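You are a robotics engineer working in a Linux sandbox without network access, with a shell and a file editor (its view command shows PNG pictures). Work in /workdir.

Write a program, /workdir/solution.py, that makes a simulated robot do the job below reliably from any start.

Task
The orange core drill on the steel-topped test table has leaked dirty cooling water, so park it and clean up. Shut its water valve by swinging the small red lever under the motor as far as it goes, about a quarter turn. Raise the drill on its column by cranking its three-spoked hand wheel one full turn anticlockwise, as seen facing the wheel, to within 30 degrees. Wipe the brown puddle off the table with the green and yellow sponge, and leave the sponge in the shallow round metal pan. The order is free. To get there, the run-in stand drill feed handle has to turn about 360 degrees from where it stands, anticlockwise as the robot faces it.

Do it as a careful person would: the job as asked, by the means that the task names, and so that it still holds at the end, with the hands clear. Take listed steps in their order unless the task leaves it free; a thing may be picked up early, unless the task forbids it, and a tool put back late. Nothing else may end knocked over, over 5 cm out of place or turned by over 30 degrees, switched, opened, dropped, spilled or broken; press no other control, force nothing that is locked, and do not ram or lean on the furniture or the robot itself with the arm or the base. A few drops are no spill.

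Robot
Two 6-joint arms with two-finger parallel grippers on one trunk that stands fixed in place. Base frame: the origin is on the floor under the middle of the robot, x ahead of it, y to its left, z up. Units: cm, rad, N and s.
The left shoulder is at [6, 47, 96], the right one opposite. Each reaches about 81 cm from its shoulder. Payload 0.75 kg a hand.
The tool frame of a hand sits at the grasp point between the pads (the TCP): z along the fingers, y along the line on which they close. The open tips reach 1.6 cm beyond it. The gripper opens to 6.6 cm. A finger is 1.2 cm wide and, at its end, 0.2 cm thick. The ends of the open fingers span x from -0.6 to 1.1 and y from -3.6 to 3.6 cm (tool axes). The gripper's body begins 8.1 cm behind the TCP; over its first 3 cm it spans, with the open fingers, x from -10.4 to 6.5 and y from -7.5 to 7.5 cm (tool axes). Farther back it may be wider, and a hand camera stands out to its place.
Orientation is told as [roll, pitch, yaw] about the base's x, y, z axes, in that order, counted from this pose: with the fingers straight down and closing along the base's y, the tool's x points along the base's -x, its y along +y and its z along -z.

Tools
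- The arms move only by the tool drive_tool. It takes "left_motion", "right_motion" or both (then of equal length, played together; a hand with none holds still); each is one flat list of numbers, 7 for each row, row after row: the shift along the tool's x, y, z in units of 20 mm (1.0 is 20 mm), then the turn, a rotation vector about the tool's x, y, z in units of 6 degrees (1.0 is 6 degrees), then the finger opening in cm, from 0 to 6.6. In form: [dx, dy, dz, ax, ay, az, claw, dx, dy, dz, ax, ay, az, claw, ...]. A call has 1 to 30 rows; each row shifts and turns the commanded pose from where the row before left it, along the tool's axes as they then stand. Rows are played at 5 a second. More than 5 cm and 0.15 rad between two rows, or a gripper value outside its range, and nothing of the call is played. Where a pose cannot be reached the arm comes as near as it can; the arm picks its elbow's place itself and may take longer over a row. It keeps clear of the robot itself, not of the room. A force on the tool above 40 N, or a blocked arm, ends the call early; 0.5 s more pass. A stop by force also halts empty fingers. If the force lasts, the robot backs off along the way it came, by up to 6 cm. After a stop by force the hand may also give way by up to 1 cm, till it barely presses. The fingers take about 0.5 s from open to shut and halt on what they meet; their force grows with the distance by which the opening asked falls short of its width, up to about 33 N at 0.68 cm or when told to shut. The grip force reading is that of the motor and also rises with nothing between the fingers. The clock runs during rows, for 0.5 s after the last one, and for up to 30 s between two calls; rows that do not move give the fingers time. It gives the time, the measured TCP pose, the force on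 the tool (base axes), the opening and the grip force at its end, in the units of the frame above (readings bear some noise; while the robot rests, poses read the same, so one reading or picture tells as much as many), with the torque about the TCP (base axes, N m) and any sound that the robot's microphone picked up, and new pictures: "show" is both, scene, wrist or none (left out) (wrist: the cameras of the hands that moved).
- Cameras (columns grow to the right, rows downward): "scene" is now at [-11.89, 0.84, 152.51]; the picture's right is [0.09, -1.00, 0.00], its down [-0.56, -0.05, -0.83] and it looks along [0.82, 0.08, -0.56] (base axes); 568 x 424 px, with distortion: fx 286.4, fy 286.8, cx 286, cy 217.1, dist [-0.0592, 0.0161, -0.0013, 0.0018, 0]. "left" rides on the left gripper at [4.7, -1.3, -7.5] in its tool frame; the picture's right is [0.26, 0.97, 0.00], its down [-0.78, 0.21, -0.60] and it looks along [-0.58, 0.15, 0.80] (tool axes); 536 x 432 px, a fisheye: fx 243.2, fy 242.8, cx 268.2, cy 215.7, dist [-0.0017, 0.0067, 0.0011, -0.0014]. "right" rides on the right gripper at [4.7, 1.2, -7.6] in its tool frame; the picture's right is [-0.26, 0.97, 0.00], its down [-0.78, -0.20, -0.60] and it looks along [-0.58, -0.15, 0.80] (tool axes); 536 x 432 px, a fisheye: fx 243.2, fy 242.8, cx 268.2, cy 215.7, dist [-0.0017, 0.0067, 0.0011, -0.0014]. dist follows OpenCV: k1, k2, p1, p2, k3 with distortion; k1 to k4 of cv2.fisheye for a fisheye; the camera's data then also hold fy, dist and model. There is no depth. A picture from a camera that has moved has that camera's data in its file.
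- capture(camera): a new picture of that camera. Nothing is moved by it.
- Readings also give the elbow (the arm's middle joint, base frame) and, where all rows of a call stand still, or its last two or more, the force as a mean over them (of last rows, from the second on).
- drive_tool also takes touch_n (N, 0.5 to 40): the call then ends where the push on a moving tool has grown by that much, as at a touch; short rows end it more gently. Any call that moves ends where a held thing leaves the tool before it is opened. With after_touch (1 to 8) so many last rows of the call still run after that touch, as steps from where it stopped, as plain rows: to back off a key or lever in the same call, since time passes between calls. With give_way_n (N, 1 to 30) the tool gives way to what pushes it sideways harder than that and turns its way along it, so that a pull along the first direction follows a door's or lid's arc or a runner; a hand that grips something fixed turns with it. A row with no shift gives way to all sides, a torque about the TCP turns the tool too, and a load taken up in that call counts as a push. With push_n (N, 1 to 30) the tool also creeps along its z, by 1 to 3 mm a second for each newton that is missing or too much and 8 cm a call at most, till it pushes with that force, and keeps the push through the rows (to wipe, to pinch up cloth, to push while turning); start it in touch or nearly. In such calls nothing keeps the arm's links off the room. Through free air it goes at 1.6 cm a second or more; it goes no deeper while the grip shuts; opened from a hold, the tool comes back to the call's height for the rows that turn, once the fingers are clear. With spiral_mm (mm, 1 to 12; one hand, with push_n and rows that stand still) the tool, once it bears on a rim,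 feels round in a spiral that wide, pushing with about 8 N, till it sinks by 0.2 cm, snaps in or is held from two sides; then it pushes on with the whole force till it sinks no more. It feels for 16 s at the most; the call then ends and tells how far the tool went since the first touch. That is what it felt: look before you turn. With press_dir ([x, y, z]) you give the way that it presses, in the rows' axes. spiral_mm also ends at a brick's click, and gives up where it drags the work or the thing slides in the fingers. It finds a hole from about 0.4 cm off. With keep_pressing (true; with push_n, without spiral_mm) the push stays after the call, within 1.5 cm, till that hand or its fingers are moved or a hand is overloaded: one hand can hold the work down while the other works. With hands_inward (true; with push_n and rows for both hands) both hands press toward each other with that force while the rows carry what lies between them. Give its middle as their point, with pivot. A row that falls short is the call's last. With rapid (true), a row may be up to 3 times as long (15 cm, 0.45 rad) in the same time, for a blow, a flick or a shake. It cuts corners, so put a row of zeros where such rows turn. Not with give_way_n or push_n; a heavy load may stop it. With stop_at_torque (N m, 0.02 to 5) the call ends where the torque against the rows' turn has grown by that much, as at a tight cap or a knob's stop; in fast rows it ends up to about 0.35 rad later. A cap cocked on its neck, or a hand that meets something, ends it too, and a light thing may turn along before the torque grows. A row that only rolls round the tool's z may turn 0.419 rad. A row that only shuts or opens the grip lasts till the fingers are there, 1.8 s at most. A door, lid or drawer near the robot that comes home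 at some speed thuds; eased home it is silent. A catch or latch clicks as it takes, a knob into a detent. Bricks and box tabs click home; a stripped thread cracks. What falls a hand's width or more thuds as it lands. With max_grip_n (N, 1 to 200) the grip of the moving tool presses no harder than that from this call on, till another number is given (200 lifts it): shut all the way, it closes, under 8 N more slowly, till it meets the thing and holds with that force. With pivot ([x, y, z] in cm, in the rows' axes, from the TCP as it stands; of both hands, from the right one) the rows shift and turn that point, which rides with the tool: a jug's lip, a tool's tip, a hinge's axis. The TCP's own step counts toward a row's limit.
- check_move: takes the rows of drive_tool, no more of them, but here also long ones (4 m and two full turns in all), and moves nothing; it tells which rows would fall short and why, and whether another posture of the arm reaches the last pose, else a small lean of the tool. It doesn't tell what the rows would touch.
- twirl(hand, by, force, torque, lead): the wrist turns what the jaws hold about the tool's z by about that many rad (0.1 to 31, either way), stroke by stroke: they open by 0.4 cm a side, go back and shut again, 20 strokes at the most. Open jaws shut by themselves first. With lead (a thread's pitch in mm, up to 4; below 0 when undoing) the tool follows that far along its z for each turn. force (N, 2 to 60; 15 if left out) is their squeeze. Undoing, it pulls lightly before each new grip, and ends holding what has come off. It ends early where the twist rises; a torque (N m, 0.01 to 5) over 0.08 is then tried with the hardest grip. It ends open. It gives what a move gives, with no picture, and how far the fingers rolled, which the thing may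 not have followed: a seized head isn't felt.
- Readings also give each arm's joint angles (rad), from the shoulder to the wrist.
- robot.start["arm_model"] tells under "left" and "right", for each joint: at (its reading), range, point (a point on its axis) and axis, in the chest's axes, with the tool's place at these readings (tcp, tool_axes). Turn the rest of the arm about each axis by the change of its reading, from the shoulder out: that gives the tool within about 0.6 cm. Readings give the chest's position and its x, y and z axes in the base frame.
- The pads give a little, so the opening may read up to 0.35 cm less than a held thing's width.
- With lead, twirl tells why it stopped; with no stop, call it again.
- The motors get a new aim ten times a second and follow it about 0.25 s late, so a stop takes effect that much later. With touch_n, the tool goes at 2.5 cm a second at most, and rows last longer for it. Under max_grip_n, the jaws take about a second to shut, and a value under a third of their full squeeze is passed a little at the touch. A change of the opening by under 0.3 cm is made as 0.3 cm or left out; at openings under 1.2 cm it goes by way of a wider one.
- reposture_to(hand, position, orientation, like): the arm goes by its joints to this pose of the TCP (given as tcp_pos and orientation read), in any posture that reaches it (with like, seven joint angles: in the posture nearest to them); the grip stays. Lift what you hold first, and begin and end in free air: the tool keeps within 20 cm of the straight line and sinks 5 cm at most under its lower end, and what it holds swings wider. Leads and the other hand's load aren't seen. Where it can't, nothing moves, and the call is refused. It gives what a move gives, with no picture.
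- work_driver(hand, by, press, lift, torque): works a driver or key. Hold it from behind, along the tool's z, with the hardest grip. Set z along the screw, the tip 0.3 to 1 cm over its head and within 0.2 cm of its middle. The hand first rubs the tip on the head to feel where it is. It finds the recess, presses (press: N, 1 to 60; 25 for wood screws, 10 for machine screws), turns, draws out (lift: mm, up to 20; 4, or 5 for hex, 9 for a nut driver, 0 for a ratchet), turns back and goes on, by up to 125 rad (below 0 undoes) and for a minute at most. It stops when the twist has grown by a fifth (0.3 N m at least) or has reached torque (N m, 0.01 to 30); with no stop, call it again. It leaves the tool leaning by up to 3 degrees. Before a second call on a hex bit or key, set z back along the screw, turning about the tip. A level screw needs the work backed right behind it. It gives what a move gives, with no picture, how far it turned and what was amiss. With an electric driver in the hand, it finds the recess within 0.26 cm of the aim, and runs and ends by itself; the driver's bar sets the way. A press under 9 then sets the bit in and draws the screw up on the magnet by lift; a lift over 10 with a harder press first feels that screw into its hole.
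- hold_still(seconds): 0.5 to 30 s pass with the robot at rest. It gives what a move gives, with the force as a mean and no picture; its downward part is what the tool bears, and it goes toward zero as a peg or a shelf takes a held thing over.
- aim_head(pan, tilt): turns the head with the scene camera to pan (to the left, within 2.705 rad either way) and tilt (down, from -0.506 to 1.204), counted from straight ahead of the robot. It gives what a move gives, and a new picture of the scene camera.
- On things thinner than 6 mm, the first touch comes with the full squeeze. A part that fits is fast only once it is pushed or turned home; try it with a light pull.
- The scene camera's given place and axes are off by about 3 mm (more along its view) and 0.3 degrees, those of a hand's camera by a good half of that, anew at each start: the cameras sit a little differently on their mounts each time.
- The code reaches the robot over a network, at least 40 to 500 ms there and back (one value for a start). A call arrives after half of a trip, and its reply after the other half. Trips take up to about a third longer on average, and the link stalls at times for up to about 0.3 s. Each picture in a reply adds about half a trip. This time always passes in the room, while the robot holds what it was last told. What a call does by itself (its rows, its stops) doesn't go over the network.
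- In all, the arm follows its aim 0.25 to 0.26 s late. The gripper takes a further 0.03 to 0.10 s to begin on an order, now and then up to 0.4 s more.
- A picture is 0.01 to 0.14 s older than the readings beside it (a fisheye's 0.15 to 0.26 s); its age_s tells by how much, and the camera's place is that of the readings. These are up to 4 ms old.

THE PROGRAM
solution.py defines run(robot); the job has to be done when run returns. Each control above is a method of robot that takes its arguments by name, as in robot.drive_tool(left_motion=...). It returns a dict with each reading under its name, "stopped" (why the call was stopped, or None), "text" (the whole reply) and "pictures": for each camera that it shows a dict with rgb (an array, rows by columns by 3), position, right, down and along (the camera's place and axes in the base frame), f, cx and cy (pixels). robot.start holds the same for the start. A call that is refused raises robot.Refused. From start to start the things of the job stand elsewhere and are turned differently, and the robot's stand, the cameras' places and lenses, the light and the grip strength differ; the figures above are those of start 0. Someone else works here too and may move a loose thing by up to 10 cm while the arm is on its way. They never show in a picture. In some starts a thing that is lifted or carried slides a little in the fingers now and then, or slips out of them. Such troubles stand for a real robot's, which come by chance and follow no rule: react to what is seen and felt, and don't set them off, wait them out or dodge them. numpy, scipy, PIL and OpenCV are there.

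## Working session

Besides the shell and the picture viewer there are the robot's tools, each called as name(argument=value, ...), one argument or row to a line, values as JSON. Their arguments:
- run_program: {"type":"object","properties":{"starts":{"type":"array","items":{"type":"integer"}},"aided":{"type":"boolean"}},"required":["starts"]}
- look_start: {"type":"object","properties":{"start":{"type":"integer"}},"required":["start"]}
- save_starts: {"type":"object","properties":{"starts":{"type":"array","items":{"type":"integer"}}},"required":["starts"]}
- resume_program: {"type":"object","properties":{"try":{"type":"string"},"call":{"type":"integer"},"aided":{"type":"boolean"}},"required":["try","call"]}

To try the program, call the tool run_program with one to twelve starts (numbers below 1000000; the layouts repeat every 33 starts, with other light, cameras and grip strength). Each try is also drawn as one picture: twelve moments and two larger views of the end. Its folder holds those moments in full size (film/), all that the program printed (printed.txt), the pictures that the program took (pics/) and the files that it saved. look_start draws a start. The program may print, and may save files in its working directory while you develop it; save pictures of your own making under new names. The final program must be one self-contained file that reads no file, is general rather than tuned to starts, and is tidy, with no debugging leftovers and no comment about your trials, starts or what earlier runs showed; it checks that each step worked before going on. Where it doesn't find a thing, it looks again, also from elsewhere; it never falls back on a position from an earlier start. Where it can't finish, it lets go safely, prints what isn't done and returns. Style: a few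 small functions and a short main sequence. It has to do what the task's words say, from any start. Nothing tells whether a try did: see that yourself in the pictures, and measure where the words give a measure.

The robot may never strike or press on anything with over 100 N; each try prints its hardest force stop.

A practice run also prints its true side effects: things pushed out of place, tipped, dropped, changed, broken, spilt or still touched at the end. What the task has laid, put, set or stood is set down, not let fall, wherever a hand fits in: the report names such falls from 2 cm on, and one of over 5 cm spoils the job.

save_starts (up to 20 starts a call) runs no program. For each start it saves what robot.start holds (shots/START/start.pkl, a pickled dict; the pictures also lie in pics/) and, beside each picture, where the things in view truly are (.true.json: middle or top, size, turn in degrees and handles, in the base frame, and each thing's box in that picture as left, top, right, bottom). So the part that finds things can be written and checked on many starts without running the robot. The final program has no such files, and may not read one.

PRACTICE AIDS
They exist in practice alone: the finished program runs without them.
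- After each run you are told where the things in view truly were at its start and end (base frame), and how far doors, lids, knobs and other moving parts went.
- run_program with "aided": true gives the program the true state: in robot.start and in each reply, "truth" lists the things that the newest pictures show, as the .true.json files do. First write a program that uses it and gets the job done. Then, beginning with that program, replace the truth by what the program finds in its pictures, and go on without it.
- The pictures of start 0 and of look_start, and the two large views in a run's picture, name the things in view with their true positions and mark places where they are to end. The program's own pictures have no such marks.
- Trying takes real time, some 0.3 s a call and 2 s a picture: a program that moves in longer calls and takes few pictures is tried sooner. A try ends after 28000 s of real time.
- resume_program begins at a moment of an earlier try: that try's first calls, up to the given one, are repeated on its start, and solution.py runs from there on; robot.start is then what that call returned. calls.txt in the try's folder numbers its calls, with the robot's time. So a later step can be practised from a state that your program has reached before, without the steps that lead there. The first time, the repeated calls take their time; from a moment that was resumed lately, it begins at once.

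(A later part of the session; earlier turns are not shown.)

View /workdir/pics/m.png

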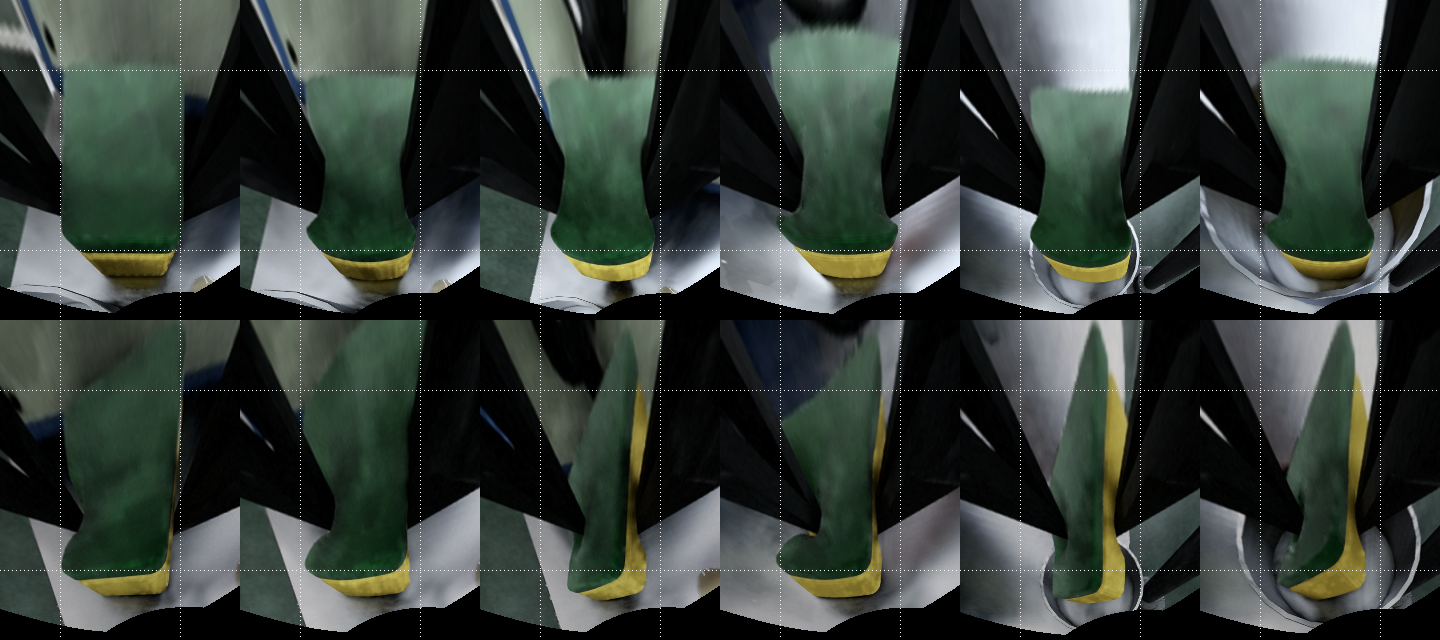

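```bash
cd /workdir; wc -l src/*.py; cat src/p1_base.py src/p2_arm.py
```

```text
  165 src/p1_base.py
  198 src/p2_arm.py
  106 src/p3_see.py
  103 src/p4_drill.py
   74 src/p5_valve.py
   66 src/p6_table.py
   67 src/p7_sponge.py
  779 total
"""Park the core drill (wheel and valve), wipe up its leak and leave the sponge in the pan.

Units are cm, rad and N. Poses are 4x4 matrices in the bench frame: its origin is on the floor under the
hand wheel's shaft, x runs along that shaft into the bench, y to the left and z up.
"""
import cv2
import numpy as np
from scipy.ndimage import map_coordinates
from scipy.optimize import least_squares
from scipy.sparse.csgraph import dijkstra
from scipy.spatial.transform import Rotation

X, Y, Z = 0, 1, 2
DEG = np.pi / 180
inv, norm = np.linalg.inv, np.linalg.norm


class Failed(Exception):
    """A step could not be done."""


# ---------------------------------------------------------------- geometry

def turn(axis, angle):
    """Rotations about one axis, one for each angle."""
    T = np.tile(np.eye(4), np.shape(angle) + (1, 1))
    i, j = (axis + 1) % 3, (axis + 2) % 3
    T[..., i, i] = T[..., j, j] = np.cos(angle)
    T[..., j, i], T[..., i, j] = np.sin(angle), -np.sin(angle)
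    return T


def xyz(x=0.0, y=0.0, z=0.0):
    return np.stack(np.broadcast_arrays(x, y, z), -1).astype(float)


def shift(by):
    T = np.tile(np.eye(4), np.shape(by)[:-1] + (1, 1))
    T[..., :3, 3] = by
    return T


def spin(vector):
    T = np.eye(4)
    T[:3, :3] = Rotation.from_rotvec(vector).as_matrix()
    return T


def twist(T):
    """The rotation vector of a pose."""
    return Rotation.from_matrix(T[..., :3, :3]).as_rotvec()


def place(T):
    return T[..., :3, 3]


def carry(T, points):
    """Points (n, 3) given in the frames T."""
    return points @ T[..., :3, :3].swapaxes(-1, -2) + T[..., None, :3, 3]


def unit(vectors):
    return vectors / norm(vectors, axis=-1, keepdims=True)


def frame(origin, z, about_y):
    """Frames with that z axis and a y axis as near the given one as can be."""
    x = unit(np.cross(about_y, z))
    T = shift(origin + 0 * x)
    T[..., :3, :3] = np.stack(np.broadcast_arrays(x, np.cross(unit(z), x), unit(z)), -1)
    return T


def wrap(angle, period):
    return (angle + period / 2) % period - period / 2


def grid(*ranges):
    """All combinations of the values, as one flat array for each range."""
    return [g.ravel() for g in np.meshgrid(*ranges, indexing="ij")]


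def between(A, B, step):
    """Poses on the straight way from A to B, about step cm apart."""
    w = twist(inv(A) @ B)
    n = int(max(norm(place(B) - place(A)), 32 * norm(w)) / step) + 1
    return [shift((place(B) - place(A)) * s) @ A @ spin(w * s) for s in np.arange(1, n + 1) / n]


# ---------------------------------------------------------------- the bench and what stands on it

TOP = 72.0
NEAR, FAR, RIGHT, LEFT = -29.7, 32.4, -62.6, 61.4
HUB_Z, RISE = 108.5, 8.8 / (2 * np.pi)
GRIP = shift(xyz(-11.9, 0, 15.5)) @ turn(Y, -12 * DEG)
PIVOT = xyz(-1.6, -8.8, 94.2)
LEVER_OPEN, LEVER_SHUT = 10 * DEG, 90 * DEG
SPONGE = xyz(9.0, 6.0, 3.2)
PAN_RADIUS, PAN_HEIGHT = 7.0, 3.0

# Solids are boxes (x from, x to, y from, y to, z from, z to) grown by a radius.
FIXTURES = np.array([
    [NEAR, FAR, RIGHT, LEFT, 0, TOP, 0],  # table
    [0, 22, 34, 58.5, TOP, 89.5, 0],  # control box
    [-1.0, 0, 52.1, 52.1, 77.8, 77.8, 1.8],  # power switch
    [-1.0, 0, 40.4, 40.4, 77.8, 77.8, 1.8],  # volts dial
    [3, 16, 24, 32.5, TOP, 93, 0],  # socket and plug
    [24, FAR, 20, 58, TOP, 106, 0],  # back board
    [-2, 25, 10, 31, TOP, 75, 0],  # cord
    [-8, 8, -9.5, 9.5, TOP, 80, 0],  # foot of the stand
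    [-3, 3, 1.5, 8.5, TOP, 155, 0],  # column
    [-3, 25, -58, -17, TOP, 82, 0],  # goggles and ear muffs
])
CARRIAGE = np.array([
    [-4.5, 4.5, -6, 13, 99, 119, 0],  # slide and its lock
    [-3, 3, -5, 1, 110, 125, 0],  # switch
    [0, 0, -13.5, -13.5, 103, 126, 7],  # motor
    [0, 0, -13.8, -13.8, 93.3, 97, 3.3],  # neck
    [0, 0, -13.8, -13.8, 86, 91, 1.5],  # spindle
    [-8.5, -4, 0, 0, HUB_Z, HUB_Z, 1.8],  # hub
])
TRUNK = np.array([[-40, 17.5, -60.5, 60.5, 78, 83.3, 0], [-14, 6, 42, 52, 83, 91, 0],
                  [-14, 6, -52, -42, 83, 91, 0], [-30, -8, -12, 12, 83, 160, 0]])


def balls(centres, radius):
    return np.c_[np.repeat(centres, 2, axis=1), np.broadcast_to(radius, len(centres))]


def gap(points, solids):
    """The distance from each point to the nearest solid."""
    beyond = np.maximum(solids[:, 0:6:2] - points[..., None, :], points[..., None, :] - solids[:, 1:6:2])
    return (norm(np.maximum(beyond, 0), axis=-1) + np.minimum(beyond.max(-1), 0) - solids[:, 6]).min(-1)


class Bench:
    """Where the bench stands, and how far its wheel has been turned."""

    def __init__(self, pose, mount=np.eye(4)):
        self.pose, self.mount = pose, mount
        self.turned = 0.0
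        self.pan = self.sponge = None

    def carriage(self, turned=None):
        return shift(xyz(z=RISE * (self.turned if turned is None else turned)))

    def spoke(self, index, turned):
        """The frame of a spoke's grip: z outward along the spoke, y the way that raises the drill."""
        angle = 120 * DEG * index + turned
        return shift(xyz(z=HUB_Z)) @ self.carriage(turned) @ turn(X, -angle) @ GRIP

    def solids(self, turned=None, without=()):
        turned = self.turned if turned is None else turned
        found = [FIXTURES, CARRIAGE + RISE * turned * np.array([0, 0, 0, 0, 1, 1, 0])]
        along = np.array([-11.5, -9, -6.5, -4.5, -2.5, -0.5, 1.7])
        found += [balls(carry(self.spoke(i, turned), xyz(z=along)), 1.2) for i in range(3) if i not in without]
        if self.pan is not None and "pan" not in without:
            round_ = np.arange(0, 360, 18) * DEG
            found.append(balls(self.pan + xyz(PAN_RADIUS * np.cos(round_), PAN_RADIUS * np.sin(round_), 2.4), 0.7))
        if self.sponge is not None and "sponge" not in without:
            found.append(balls(carry(self.sponge, xyz(*grid([-3, 0, 3], [-1.5, 1.5]))), 1.7))
        return np.vstack(found)


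# ---------------------------------------------------------------- arms

ELBOW, FOREARM, HAND = xyz(6, 0, 30), 30.0, 20.0
LOW = np.array([-175, -104, 2, -175, -105, -175]) * DEG
HIGH = np.array([175, 70, 178, 175, 126, 175]) * DEG
STIFFNESS = np.array([190, 160, 260, 70, 120, 50]) * 100.0
LAG_UP, LAG_DOWN = np.array([[0.1, -0.5, 0.25, 0, 0, 0], [-0.15, -1.7, -0.6, 0, 0, 0]]) * DEG
SWEEP = np.array([60, 60, 45, 15, 20, 10])
ROOM = 3.5
WIDE = 6.6
TIP = shift(xyz(0.25, 0, 1.6))
BACK, REACH = shift(xyz(z=-7)), shift(xyz(z=HAND))


def links(q):
    """The frames of the upper arm, the forearm and the tool, seen from the shoulder."""
    upper = turn(Z, q[..., 0]) @ turn(Y, q[..., 1])
    fore = upper @ shift(ELBOW) @ turn(Y, q[..., 2])
    wrist = fore @ shift(xyz(z=FOREARM)) @ turn(Z, q[..., 3]) @ turn(Y, q[..., 4]) @ turn(Z, q[..., 5])
    return upper, fore, wrist @ shift(xyz(z=HAND))


def slack(q):
    """How far postures keep from the joints' ends, a stretched elbow, a straight wrist and the waist's axis."""
    ends = np.minimum(q - LOW - np.array([0, 0, 30, 0, 0, 0]) * DEG, HIGH - q).min(-1)
    outreach = norm(place(links(q)[2] @ inv(REACH))[..., :2], axis=-1)
    return np.nan_to_num(np.min([ends, np.abs(q[..., 4]) - 8 * DEG, outreach * 1.5 * DEG], 0), nan=-1.0)


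def hand_balls(opening, side):
    """Balls (x, y, z, radius) that cover a hand, in its tool frame."""
    z = np.array([1.1, 0, -1.3, -2.8, -4.5, -6.5])
    thick = np.minimum(0.2 + 0.5 * (1.6 - z), 4)
    fingers = [np.c_[xyz(0.25, s * (opening + thick) / 2, z), np.maximum(thick / 2, 0.5)] for s in (-1, 1)]
    rail = [[0, y, -9.8, 2.2] for y in (-5.8, -3, 0, 3, 5.8)]
    rest = [[4.7, -1.3 * side, -8.3, 2.1], [-8, 0, -10.7, 3.0], [-4.5, 0, -12.5, 2.2],
            [0, 0, -13, 3.3], [0, 0, -16.5, 3.3], [0, 0, -20, 3.3]]
    return np.vstack(fingers + [rail, rest])


class Arm:
    """One arm: its kinematics, its clearance from the bench, and the pose that it was last told."""

    def __init__(self, robot, bench, name):
        self.robot, self.bench, self.name = robot, bench, name
        self.side = 1 if name == "left" else -1
        self.signs = np.array([-self.side, 1, 1, -self.side, 1, -self.side])
        shoulder = np.add(robot.start["chest position"], robot.start["arm_model"][name]["point"][1])
        self.shoulder = inv(bench.pose) @ shift(shoulder)
        self.claw = WIDE
        self.read(robot.start)
        self.aim, self.home = self.pose, self.q

    def read(self, reply):
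        tilt = Rotation.from_euler("xyz", reply[self.name + "_orientation"]).as_rotvec()
        self.pose = inv(self.bench.pose) @ shift(reply[self.name + "_tcp_pos"]) @ spin(tilt) @ turn(Y, np.pi)
        self.q = np.delete(reply[self.name + "_joint angles"], 2) * self.signs
        self.opening, self.stopped = reply[self.name + "_opening"], reply["stopped"]
        self.reply = reply

    def tool(self, q):
        return self.shoulder @ links(q)[2]

    def joints(self, poses, way=None):
        """Joint angles for tool poses, the wrist bent that way (1, -1 or as now); NaN where out of reach."""
        way = way or np.copysign(1, self.q[4])
        T = inv(self.shoulder) @ poses
        x, y, z = np.moveaxis(place(T) - HAND * T[..., :3, Z], -1, 0)
        upper, offset = norm(ELBOW), np.arctan2(ELBOW[X], ELBOW[Z])
        cosine = (x * x + y * y + z * z - upper ** 2 - FOREARM ** 2) / (2 * upper * FOREARM)
        bend = np.arccos(np.where(np.abs(cosine) <= 1, cosine, np.nan))
        waist = np.arctan2(y, x)
        lean = np.arctan2(np.hypot(x, y), z) - np.arctan2(FOREARM * np.sin(bend), upper + FOREARM * np.cos(bend))
        W = way * turn(Y, -lean - bend) @ turn(Z, -waist) @ T
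        wrist = way * np.arccos(np.clip(way * W[..., 2, 2], -1, 1))
        return np.stack([waist, lean - offset, bend + offset, np.arctan2(W[..., 1, 2], W[..., 0, 2]),
                         wrist, np.arctan2(W[..., 2, 1], -W[..., 2, 0])], -1)

    def straining(self, pose, force):
        """The aim that makes the soft joints push with this force while the tool is held at the pose."""
        q = self.joints(pose)
        levers = (place(self.tool(q + 1e-4 * np.eye(6))) - place(self.tool(q))) / 1e-4
        return self.tool(q + levers @ force / STIFFNESS)

    def clearance(self, q, solids, opening, beyond=2.0):
        """The room round the arm in each posture; what lies beyond that depth in the tool may touch."""
        upper, fore, tool = (self.shoulder @ T for T in links(q))
        hand = hand_balls(opening, self.side)
        hand = hand[hand[:, Z] < beyond]
        points = np.concatenate([carry(upper, xyz([0, 0, 0, 6], 0, [18, 24, 30, 30])),
                                 carry(fore, xyz(z=[5, 10, 15, 20, 25])), carry(tool, hand[:, :3])], -2)
        radii = np.r_[np.full(9, 3.8), hand[:, 3]]
        own = np.minimum(gap(carry(self.bench.pose, points), TRUNK), norm(points - place(self.shoulder), axis=-1) - 6)
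        return (np.minimum(gap(points, solids), own) - radii).min(-1)

    def ease(self, paths, way=None):
        """The postures along each path of poses, and the least slack on it (below 0: cannot be followed)."""
        q = self.joints(paths, way)
        smooth = np.abs(np.diff(q, axis=-2)).max((-1, -2), initial=0) < 60 * DEG
        return q, np.where(smooth, slack(q).min(-1), -1.0)

    def rate(self, paths, solids, opening, beyond=2.0, way=None):
        """How freely each path can be followed: 1 with ease and room to spare, 0 or less not at all."""
        q, spare = self.ease(paths, way)
        room = np.full(len(paths), -1.0)
        for k in np.flatnonzero(spare > 0):
            room[k] = self.clearance(q[k], solids, opening, beyond).min()
        margins = np.clip([spare / (25 * DEG), room / 2.5], -1, 1)
        return margins.min(0) * (0.8 + 0.2 * margins.max(0))

    def route(self, goal, solids):
        """The postures on the shortest way to the goal, among random ones, that keeps clear of the solids."""
        def room(q):
            return self.clearance(q, solids, self.claw)

        def free(a, b):
            q = np.linspace(a, b, int(np.abs(b - a) @ SWEEP / 2.5) + 2)
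            wanted = [spare - 0.3 + 0.15 * norm(place(self.tool(q)) - end, axis=-1) for end, spare in ends]
            return (room(q) >= np.minimum(ROOM, np.minimum(*wanted))).all()

        ends = [(place(self.tool(q)), room(q)) for q in (self.q, goal)]
        random = np.random.default_rng(0)
        vias = self.q + random.uniform(size=(600, 1)) * (goal - self.q)
        vias += random.uniform(0.05, 0.6, (600, 1)) * random.normal(size=(600, 6))
        nodes = np.vstack([self.q, goal, vias[(slack(vias) > 0) & (room(vias) > ROOM)]])
        length = (norm((nodes[:, None] - nodes) * SWEEP, axis=-1) + 10) ** 1.2
        for _ in range(600):
            before, way = dijkstra(length, indices=1, return_predecessors=True)[1], [0]
            if before[0] < 0:
                break
            while way[-1] != 1:
                way.append(before[way[-1]])
            blocked = [(a, b) for a, b in zip(way, way[1:]) if not free(nodes[a], nodes[b])]
            if not blocked:
                return nodes[way]
            for a, b in blocked:
                length[a, b] = length[b, a] = np.inf
        raise Failed(f"no free way for the {self.name} arm")

    def play(self, poses, claw=None, **options):
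        """Drives the tool through the poses, one row each. Tells whether it ran without a stop."""
        self.claw = self.claw if claw is None else claw
        for first in range(0, len(poses), 30):
            rows = []
            for pose in poses[first:first + 30]:
                step = inv(self.aim) @ pose
                rows += [*place(step) / 2, *twist(step) / (6 * DEG), self.claw]
                self.aim = pose
            self.read(self.robot.drive_tool(**{self.name + "_motion": [float(v) for v in rows]}, **options))
            if self.stopped:
                self.aim = self.pose
                return False
        return True

    def glide(self, *goals, step=1.5, **options):
        """Straight moves from one pose to the next."""
        legs = zip((self.aim,) + goals, goals)
        return self.play([pose for a, b in legs for pose in between(a, b, step)], **options)

    def grip(self, claw):
        self.play([self.aim] * 3, claw)

    def pointing(self, goal):
        """The aim that brings the tool to the goal's place by swinging the hand about the wrist."""
        reach = place(REACH @ inv(self.pose) @ goal)
        return self.aim @ inv(REACH) @ spin(np.cross([0, 0, 1], unit(reach))) @ shift(xyz(z=norm(reach)))

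    def move(self, goal, within=0.3, step=1.2):
        """Brings the tool itself to the goal, making up for the joints' sag and friction."""
        target = self.joints(goal)
        for _ in range(6):
            off, miss = place(inv(self.pose) @ goal), target - self.q
            askew = np.abs(miss[3:]).max() > 8 * DEG
            if norm(off) < within and not askew:
                return True
            if abs(off[Z]) < within and norm(off) < 1 and not askew:
                aim = self.pointing(goal)
            else:
                lag = np.nan_to_num(self.joints(self.aim) - self.q)
                lag = np.where(miss > 0.2 * DEG, np.maximum(lag, LAG_UP), lag)
                aim = self.tool(target + np.where(miss < -0.2 * DEG, np.minimum(lag, LAG_DOWN), lag))
            if not norm(place(aim) - place(goal)) < 5 or not self.glide(aim, step=step):
                break
        return norm(place(goal) - place(self.pose)) < 2 * within

    def travel(self, goal, way=None, without=()):
        """Goes through free air to a pose."""
        target = self.joints(goal, way)
        for _ in range(3):
            vias = self.route(target, self.bench.solids(without=without))
            poses = self.tool(np.vstack([np.linspace(a, b, 300) for a, b in zip(vias, vias[1:])]))
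            steps = inv(poses[:-1]) @ poses[1:]
            rows = np.cumsum(np.maximum(norm(place(steps), axis=1) / 3.5, norm(twist(steps), axis=1) / 0.13))
            chosen = np.searchsorted(rows, np.linspace(0, rows[-1], int(rows[-1]) + 2)[1:])
            if self.glide(*poses[chosen + 1], step=4.5) and np.abs(self.q - target).max() < 15 * DEG:
                return
            self.aim = self.pose
        raise Failed(f"the {self.name} arm did not get where it was sent")
```

```bash
cd /workdir; cat src/p3_see.py src/p4_drill.py src/p5_valve.py
```

```text
# ---------------------------------------------------------------- seeing

class View:
    """A picture with the pose of its camera, in the given frame."""

    def __init__(self, picture, base=np.eye(4), mount=np.eye(4)):
        self.picture, self.rgb = picture, picture["rgb"].astype(np.float32)
        given = np.eye(4)
        given[:3] = np.transpose([picture[key] for key in ("right", "down", "along", "position")])
        self.pose = inv(base) @ given @ mount

    def colours(self, points):
        """The colour seen toward each point; NaN where that is outside the picture."""
        p, k = self.picture, self.picture["dist"]
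        x, y, z = np.moveaxis((points - place(self.pose)) @ self.pose[:3, :3], -1, 0)
        off = np.arctan2(np.hypot(x, y), z)
        if p["model"] == "fisheye":
            scale = np.polyval([k[3], k[2], k[1], k[0], 1], off ** 2) * off / (np.hypot(x, y) + 1e-9)
            u, v = x * scale, y * scale
        else:
            x, y = x / np.maximum(z, 1e-3), y / np.maximum(z, 1e-3)
            r2 = x * x + y * y
            scale = np.polyval([k[4], k[1], k[0], 1], r2)
            u = x * scale + 2 * k[2] * x * y + k[3] * (r2 + 2 * x * x)
            v = y * scale + 2 * k[3] * x * y + k[2] * (r2 + 2 * y * y)
        at = np.where(off < 62 * DEG, [p["fy"] * v + p["cy"], p["f"] * u + p["cx"]], -9)
        return np.stack([map_coordinates(self.rgb[..., c], at, order=1, cval=np.nan) for c in range(3)], -1)


def patches(view, plane, test):
    """The points of each patch of the plane whose colour passes the test, filled out to its hull; largest first."""
    mask = np.uint8(test(*np.moveaxis(view.colours(plane), -1, 0)))
    outlines = cv2.findContours(cv2.morphologyEx(mask, cv2.MORPH_OPEN, np.ones((5, 5))), cv2.RETR_EXTERNAL,
                                cv2.CHAIN_APPROX_SIMPLE)[0]
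    return sorted((plane[cv2.fillConvexPoly(0 * mask, cv2.convexHull(o), 1) > 0] for o in outlines), key=len)[::-1]


def oblong(points):
    """The middle, the long way, the length and the width of a flat, four-sided patch."""
    middle, ways = points.mean(0), np.linalg.eigh(np.cov(points.T))[1][:, 1:]
    a, b, c, _ = cv2.boxPoints(cv2.minAreaRect(np.float32((points - middle) @ ways))) @ ways.T
    sides = unit(np.array(sorted([a - b, c - b], key=norm, reverse=True)))
    return middle, sides[0], *np.sqrt(12) * (points @ sides.T).std(0)


def scene_view(robot, bench):
    return View(robot.capture(camera="scene")["pictures"]["scene"], bench.pose, bench.mount)


def hand_view(arm):
    return View(arm.robot.capture(camera=arm.name)["pictures"][arm.name], arm.bench.pose)


def table_edges():
    """Points along the free edges of the table top, and the way inward from each."""
    sides = [((NEAR, RIGHT), (NEAR, LEFT), (1, 0)), ((FAR, RIGHT), (FAR, 15), (-1, 0)),
             ((NEAR, RIGHT), (FAR, RIGHT), (0, 1)), ((NEAR, LEFT), (0, LEFT), (0, -1))]
    rows = np.array([[*p, TOP, *inward, 0] for a, b, inward in sides
                     for p in np.linspace(a, b, int(norm(np.subtract(a, b))))[2:-2]])
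    return rows[:, :3], rows[:, 3:]


def rough_bench(view):
    """x, y and yaw of the bench, from the outline of its bright top seen from above."""
    edge, inward = table_edges()
    floor = xyz(*np.meshgrid(np.arange(-100, 200), np.arange(-150, 150), indexing="ij"), TOP)
    above = np.nan_to_num(np.clip(view.colours(floor).min(-1), 60, 160), nan=110)
    matches = []
    for yaw in np.arange(-80, 81, 2) * DEG:
        outline = np.zeros((151, 151), np.float32)
        for depth in (-3, -1.5, 1.5, 3):
            cells = np.round(carry(turn(Z, yaw), edge + depth * inward)).astype(int) + 75
            np.add.at(outline, (cells[:, X], cells[:, Y]), np.sign(depth))
        match = cv2.filter2D(above, -1, outline)
        matches.append((match.max(), *floor.reshape(-1, 3)[match.argmax(), :2], yaw))
    return max(matches)[1:]


def fit_bench(picture):
    """The bench, with the error of the scene camera's mount fitted to the table's edges; None if not seen."""
    edge, inward = table_edges()
    given = View(picture).pose

    def guess(x):
        tilt = spin(x[3] * given[:3, X] + x[4] * np.cross(given[:3, X], [0, 0, 1]))
        true = shift(place(given) + xyz(z=x[5])) @ tilt @ shift(-place(given)) @ given
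        return Bench(shift(xyz(*x[:2])) @ turn(Z, x[2]), inv(given) @ true)

    def misfit(x):
        bench = guess(x)
        camera = inv(bench.pose) @ given @ bench.mount
        normal = np.cross(edge - place(camera), np.cross(inward, [0, 0, 1]))
        off = (normal * (rays @ camera[:3, :3].T)).sum(1) / norm(normal, axis=1) / norm(rays, axis=1)
        return np.r_[off[sharp] * picture["f"] / 0.5, x[3:] / [0.008, 0.008, 0.6]]

    x = np.r_[rough_bench(View(picture)), 0, 0, 0]
    for reach in (3, 1.5, 1.5):
        view = View(picture, guess(x).pose, guess(x).mount)
        across = edge[:, None] + np.arange(-reach - 0.3, reach + 0.3, 0.05)[:, None] * inward[:, None]
        light = view.colours(across).min(-1)
        rise = np.nan_to_num(light[:, 12:] - light[:, :-12])
        sharp = rise.max(1) > 35
        rays = carry(inv(view.pose), across[np.arange(len(edge)), rise.argmax(1) + 6])
        fit = least_squares(misfit, x, loss="cauchy")
        x = fit.x
    return guess(x) if (np.abs(fit.fun[:-3]) < 2).sum() > 0.4 * len(edge) else None


# ---------------------------------------------------------------- the hand wheel

FULL_TURN = 357 * DEG
BRACE = 17.0


def spoke_outline(view, spokes):
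    """How plainly the picture shows both edges of a spoke, a steel rod with a black grip, in each frame."""
    along = np.arange(-10.5, 2.1, 0.5)
    radius = np.where(along > -3.3, 1.05, 0.6)[:, None]
    centres = carry(spokes, xyz(z=along))
    sight = centres - place(view.pose)
    side = unit(np.cross(spokes[..., None, :3, Z], sight))
    blur = 0.17 + 0.003 * norm(sight, axis=-1, keepdims=True)
    edges = []
    for sign in (-1, 1):
        inner, outer = (np.sqrt(view.colours(centres + sign * side * (radius + b))) for b in (-blur, blur))
        plain = np.where(along > -3.3, np.clip(11 - inner.max(-1), -1, 3) / 3, 1)
        edges.append(np.nan_to_num(np.minimum(norm(inner - outer, axis=-1) / 5, 1) * plain).mean(-1))
    return np.minimum(*edges) + np.add(*edges) / 2


def seen_turn(view, bench, indices, doubt):
    """How far the wheel has been turned, by where these spokes' grips are seen; None if they are not."""
    angles, aside = grid(bench.turned + np.arange(-doubt, doubt, 0.5 * DEG), np.arange(-1.6, 1.7, 0.4))
    match = np.mean([spoke_outline(view, bench.spoke(i, angles) @ shift(xyz(y=aside))) for i in indices], 0)
    best = match.argmax()
    found = angles + aside / GRIP[Z, 3]
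    print('   match %.2f rival %.2f'%(match[best],match[np.abs(found-found[best])>6*DEG].max()),'aside %.1f found %.1f'%(aside[best],found[best]/DEG))
    return found[best] if match[best] > 0.8 else None


def swung(wrist, spokes):
    """The poses of a hand that reaches from one wrist point to each of the spokes."""
    reach, outward = place(spokes) - wrist, spokes[..., :3, Z]
    across = reach - outward * (reach * outward).sum(-1, keepdims=True)
    z = across + outward * np.sqrt(HAND ** 2 - (across * across).sum(-1, keepdims=True))
    return frame(wrist + z, z, np.cross(outward, z))


def plan_stroke(arm):
    """The spoke, end angle, wrist point and wrist bend for a stroke that the wrist can make alone."""
    bench, plans = arm.bench, []
    left = FULL_TURN - bench.turned
    for index, share, way in zip(*grid(range(3), [1, 0.75, 0.5, 0.25], [-1, 1])):
        angles = bench.turned + np.linspace(0, share * left / np.ceil(left / (140 * DEG)), 13)
        wrist = place(bench.carriage(angles[7])) + xyz(-24.7, 0, HUB_Z + 0.4)
        path = swung(wrist, bench.spoke(index, np.r_[angles, angles[-1] + 12 * DEG]))
        q, spare = arm.ease(np.r_[[path[0] @ BACK], path, [path[-2] @ BACK]], way)
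        if spare > 0:
            room = min(arm.clearance(q[k + 1], bench.solids(angles[k], [index]), WIDE) for k in range(13))
            rightward = -place(path)[:, Y].mean() / GRIP[Z, 3]
            worth = angles[-1] - angles[0] + min(spare, 25 * DEG) + 0.3 * rightward - 0.05 * np.abs(q[0] - arm.q).max()
            plans += [(worth, index, angles[-1], wrist, way)] if room > 1 else []
    if not plans:
        raise Failed("no spoke of the hand wheel is within reach")
    return max(plans, key=lambda plan: plan[0])[1:]


def crank(arm, index, turned, until):
    """Turns the wheel by the gripped spoke: the wrist swings it round while the big joints brace."""
    bench, lead, stalls = arm.bench, 2 * DEG, 0
    wrist = place(arm.pose @ inv(REACH))
    while turned < until - 3 * DEG and stalls < 4 and arm.opening > 0.8:
        angles = np.linspace(turned, min(turned + 24 * DEG, until), 6)[1:]
        forces = BRACE * bench.spoke(index, angles)[:, :3, Y]
        ran = arm.glide(*map(arm.straining, swung(wrist, bench.spoke(index, angles + lead)), forces), step=2.4)
        near = turned + np.arange(-30, 60, 0.5) * DEG
        now = near[norm(place(bench.spoke(index, near)) - place(arm.pose), axis=1).argmin()]
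        lead = min(lead + 0.7 * (angles[-1] - now), 14 * DEG) if ran else lead
        stalls = 0 if now > turned + 2 * DEG else stalls + 1
        bench.turned = turned = now
        e=inv(bench.spoke(index, bench.turned))@arm.pose
        print('   lead %.1f turned %.1f'%(lead/DEG, bench.turned/DEG), place(e), 'dq',(arm.joints(arm.aim)-arm.q)/DEG,'|F| %.0f'%norm(arm.reply[arm.name+'_force']),place(arm.pose@inv(REACH))-wrist)
    arm.glide(shift(xyz(z=1)) @ arm.pose)


def stroke(arm):
    """Grips a spoke, cranks it as far as the wrist allows and lets go."""
    bench = arm.bench
    index, until, wrist, way = plan_stroke(arm)
    ready = swung(wrist, bench.spoke(index, bench.turned)) @ BACK
    arm.travel(ready, way)
    arm.move(ready, 1.0)
    turned = seen_turn(hand_view(arm), bench, [index], 8 * DEG) or bench.turned
    if arm.move(swung(wrist, bench.spoke(index, turned)), 0.5):
        arm.grip(0)
        crank(arm, index, turned, until)
        arm.grip(WIDE)
    arm.glide(arm.aim @ BACK)


def raise_drill(arm):
    bench = arm.bench
    for _ in range(9):
        bench.turned = seen_turn(scene_view(arm.robot, bench), bench, range(3), 30 * DEG) or bench.turned
        if bench.turned > FULL_TURN - 12 * DEG:
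            break
        stroke(arm)
    if abs(bench.turned - FULL_TURN) > 25 * DEG:
        raise Failed(f"the hand wheel has turned {bench.turned / DEG:.0f} degrees instead of 360")
# ---------------------------------------------------------------- the water valve

LEVER_LENGTH = 5.4
ENTRY, CONTACT = xyz(0, -2.4, -4.5), xyz(0, -1.5, -3.6)
STAND_OFF = shift(xyz(z=-5))


def is_red(red, green, blue):
    return (red > 2.2 * np.maximum(green, blue) + 25) & (green - blue < 0.08 * red)


def seen_lever(view, pivot):
    """The pivot and the angle of the red lever, from its outline near the expected pivot; None if not seen."""
    plane = pivot + xyz(0, *np.meshgrid(np.arange(-7, 13, 0.07), np.arange(-11, 6, 0.07)))
    for middle, along, length, width in map(oblong, patches(view, plane, is_red)):
        along *= np.sign(along[Y] - along[Z])
        print('   lever %.2f x %.2f' % (length, width), middle - 2.15 * along - pivot, np.arctan2(along[Y], -along[Z]) / DEG)
        if 4 < length < 7 and 0.8 < width < 2.4:
            middle += (middle - place(view.pose)) * (LEVER_LENGTH / length - 1)
            return middle - 2.15 * along, np.arctan2(along[Y], -along[Z])
    return None


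def lever_path(pivot, start, end, facing):
    """The poses in which the shut fingers come behind the lever and follow it from one angle to the other."""
    arc = carry(turn(X, np.linspace(start, end, 8)), CONTACT[None])[:, 0]
    return shift(pivot + np.vstack([carry(turn(X, start), ENTRY), arc])) @ facing @ shift(xyz(x=-0.25))


def plan_push(arm, pivot):
    """The tool's orientation and the wrist's bend for pushing the lever round."""
    plans, solids, leans = [], arm.bench.solids(), np.arange(-30, 31, 15) * DEG
    for yaw, pitch, roll, way in zip(*grid(leans, leans, 2 * leans, [-1, 1])):
        facing = turn(Z, yaw) @ turn(Y, pitch) @ frame(xyz(), xyz(x=1), xyz(y=-1)) @ turn(Z, roll)
        path = lever_path(pivot, LEVER_OPEN, LEVER_SHUT, facing)
        q, spare = arm.ease(np.r_[[path[0] @ STAND_OFF], path], way)
        if spare > 0:
            room = min(arm.clearance(q, solids, 0, beyond=-5).min(), 3)
            worth = min(spare, 25 * DEG) + 0.3 * room - 0.4 * norm([yaw, pitch, roll / 2]) + 0.02 * way * arm.q[4]
            plans += [(worth, facing, way, (np.array([yaw / DEG, pitch / DEG, roll / DEG, way, spare / DEG, room]), (q[1] / DEG).round()))] if room > 1 else []
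    if not plans:
        raise Failed("the water valve is out of reach")
    print(max(plans, key=lambda plan: plan[0])[3])
    return max(plans, key=lambda plan: plan[0])[1:3]


def push_lever(arm, path):
    arm.grip(0)
    arm.move(path[0] @ shift(xyz(z=-2.5)), 0.4)
    if arm.move(path[0], 0.3):
        swing = [arm.pointing(pose) for pose in path[1:]]
        arm.glide(*swing, step=0.6)
        arm.glide(swing[3])
    arm.glide(arm.aim @ STAND_OFF)
    arm.grip(WIDE)


def shut_valve(arm):
    expected = PIVOT + place(arm.bench.carriage())
    facing, way = plan_push(arm, expected)
    look, shut = lever_path(expected, 30 * DEG, LEVER_SHUT, facing)[1] @ STAND_OFF, None
    arm.travel(look @ shift(xyz(z=-1)), way)
    for attempt in range(6):
        arm.move(look, 0.7)
        seen = seen_lever(hand_view(arm), expected)
        if seen is None:
            look = shift(xyz(-0.5, 2, -1.5) if attempt % 2 else xyz(-0.5, -2, 1)) @ look
            continue
        pivot, angle = seen
        shut = shut or LEVER_SHUT + np.clip(angle - LEVER_OPEN, -6 * DEG, 6 * DEG)
        if angle > shut - 4 * DEG:
            return
        push_lever(arm, lever_path(pivot, angle, shut + 18 * DEG, facing))
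    raise Failed("the water valve is not shut")
```

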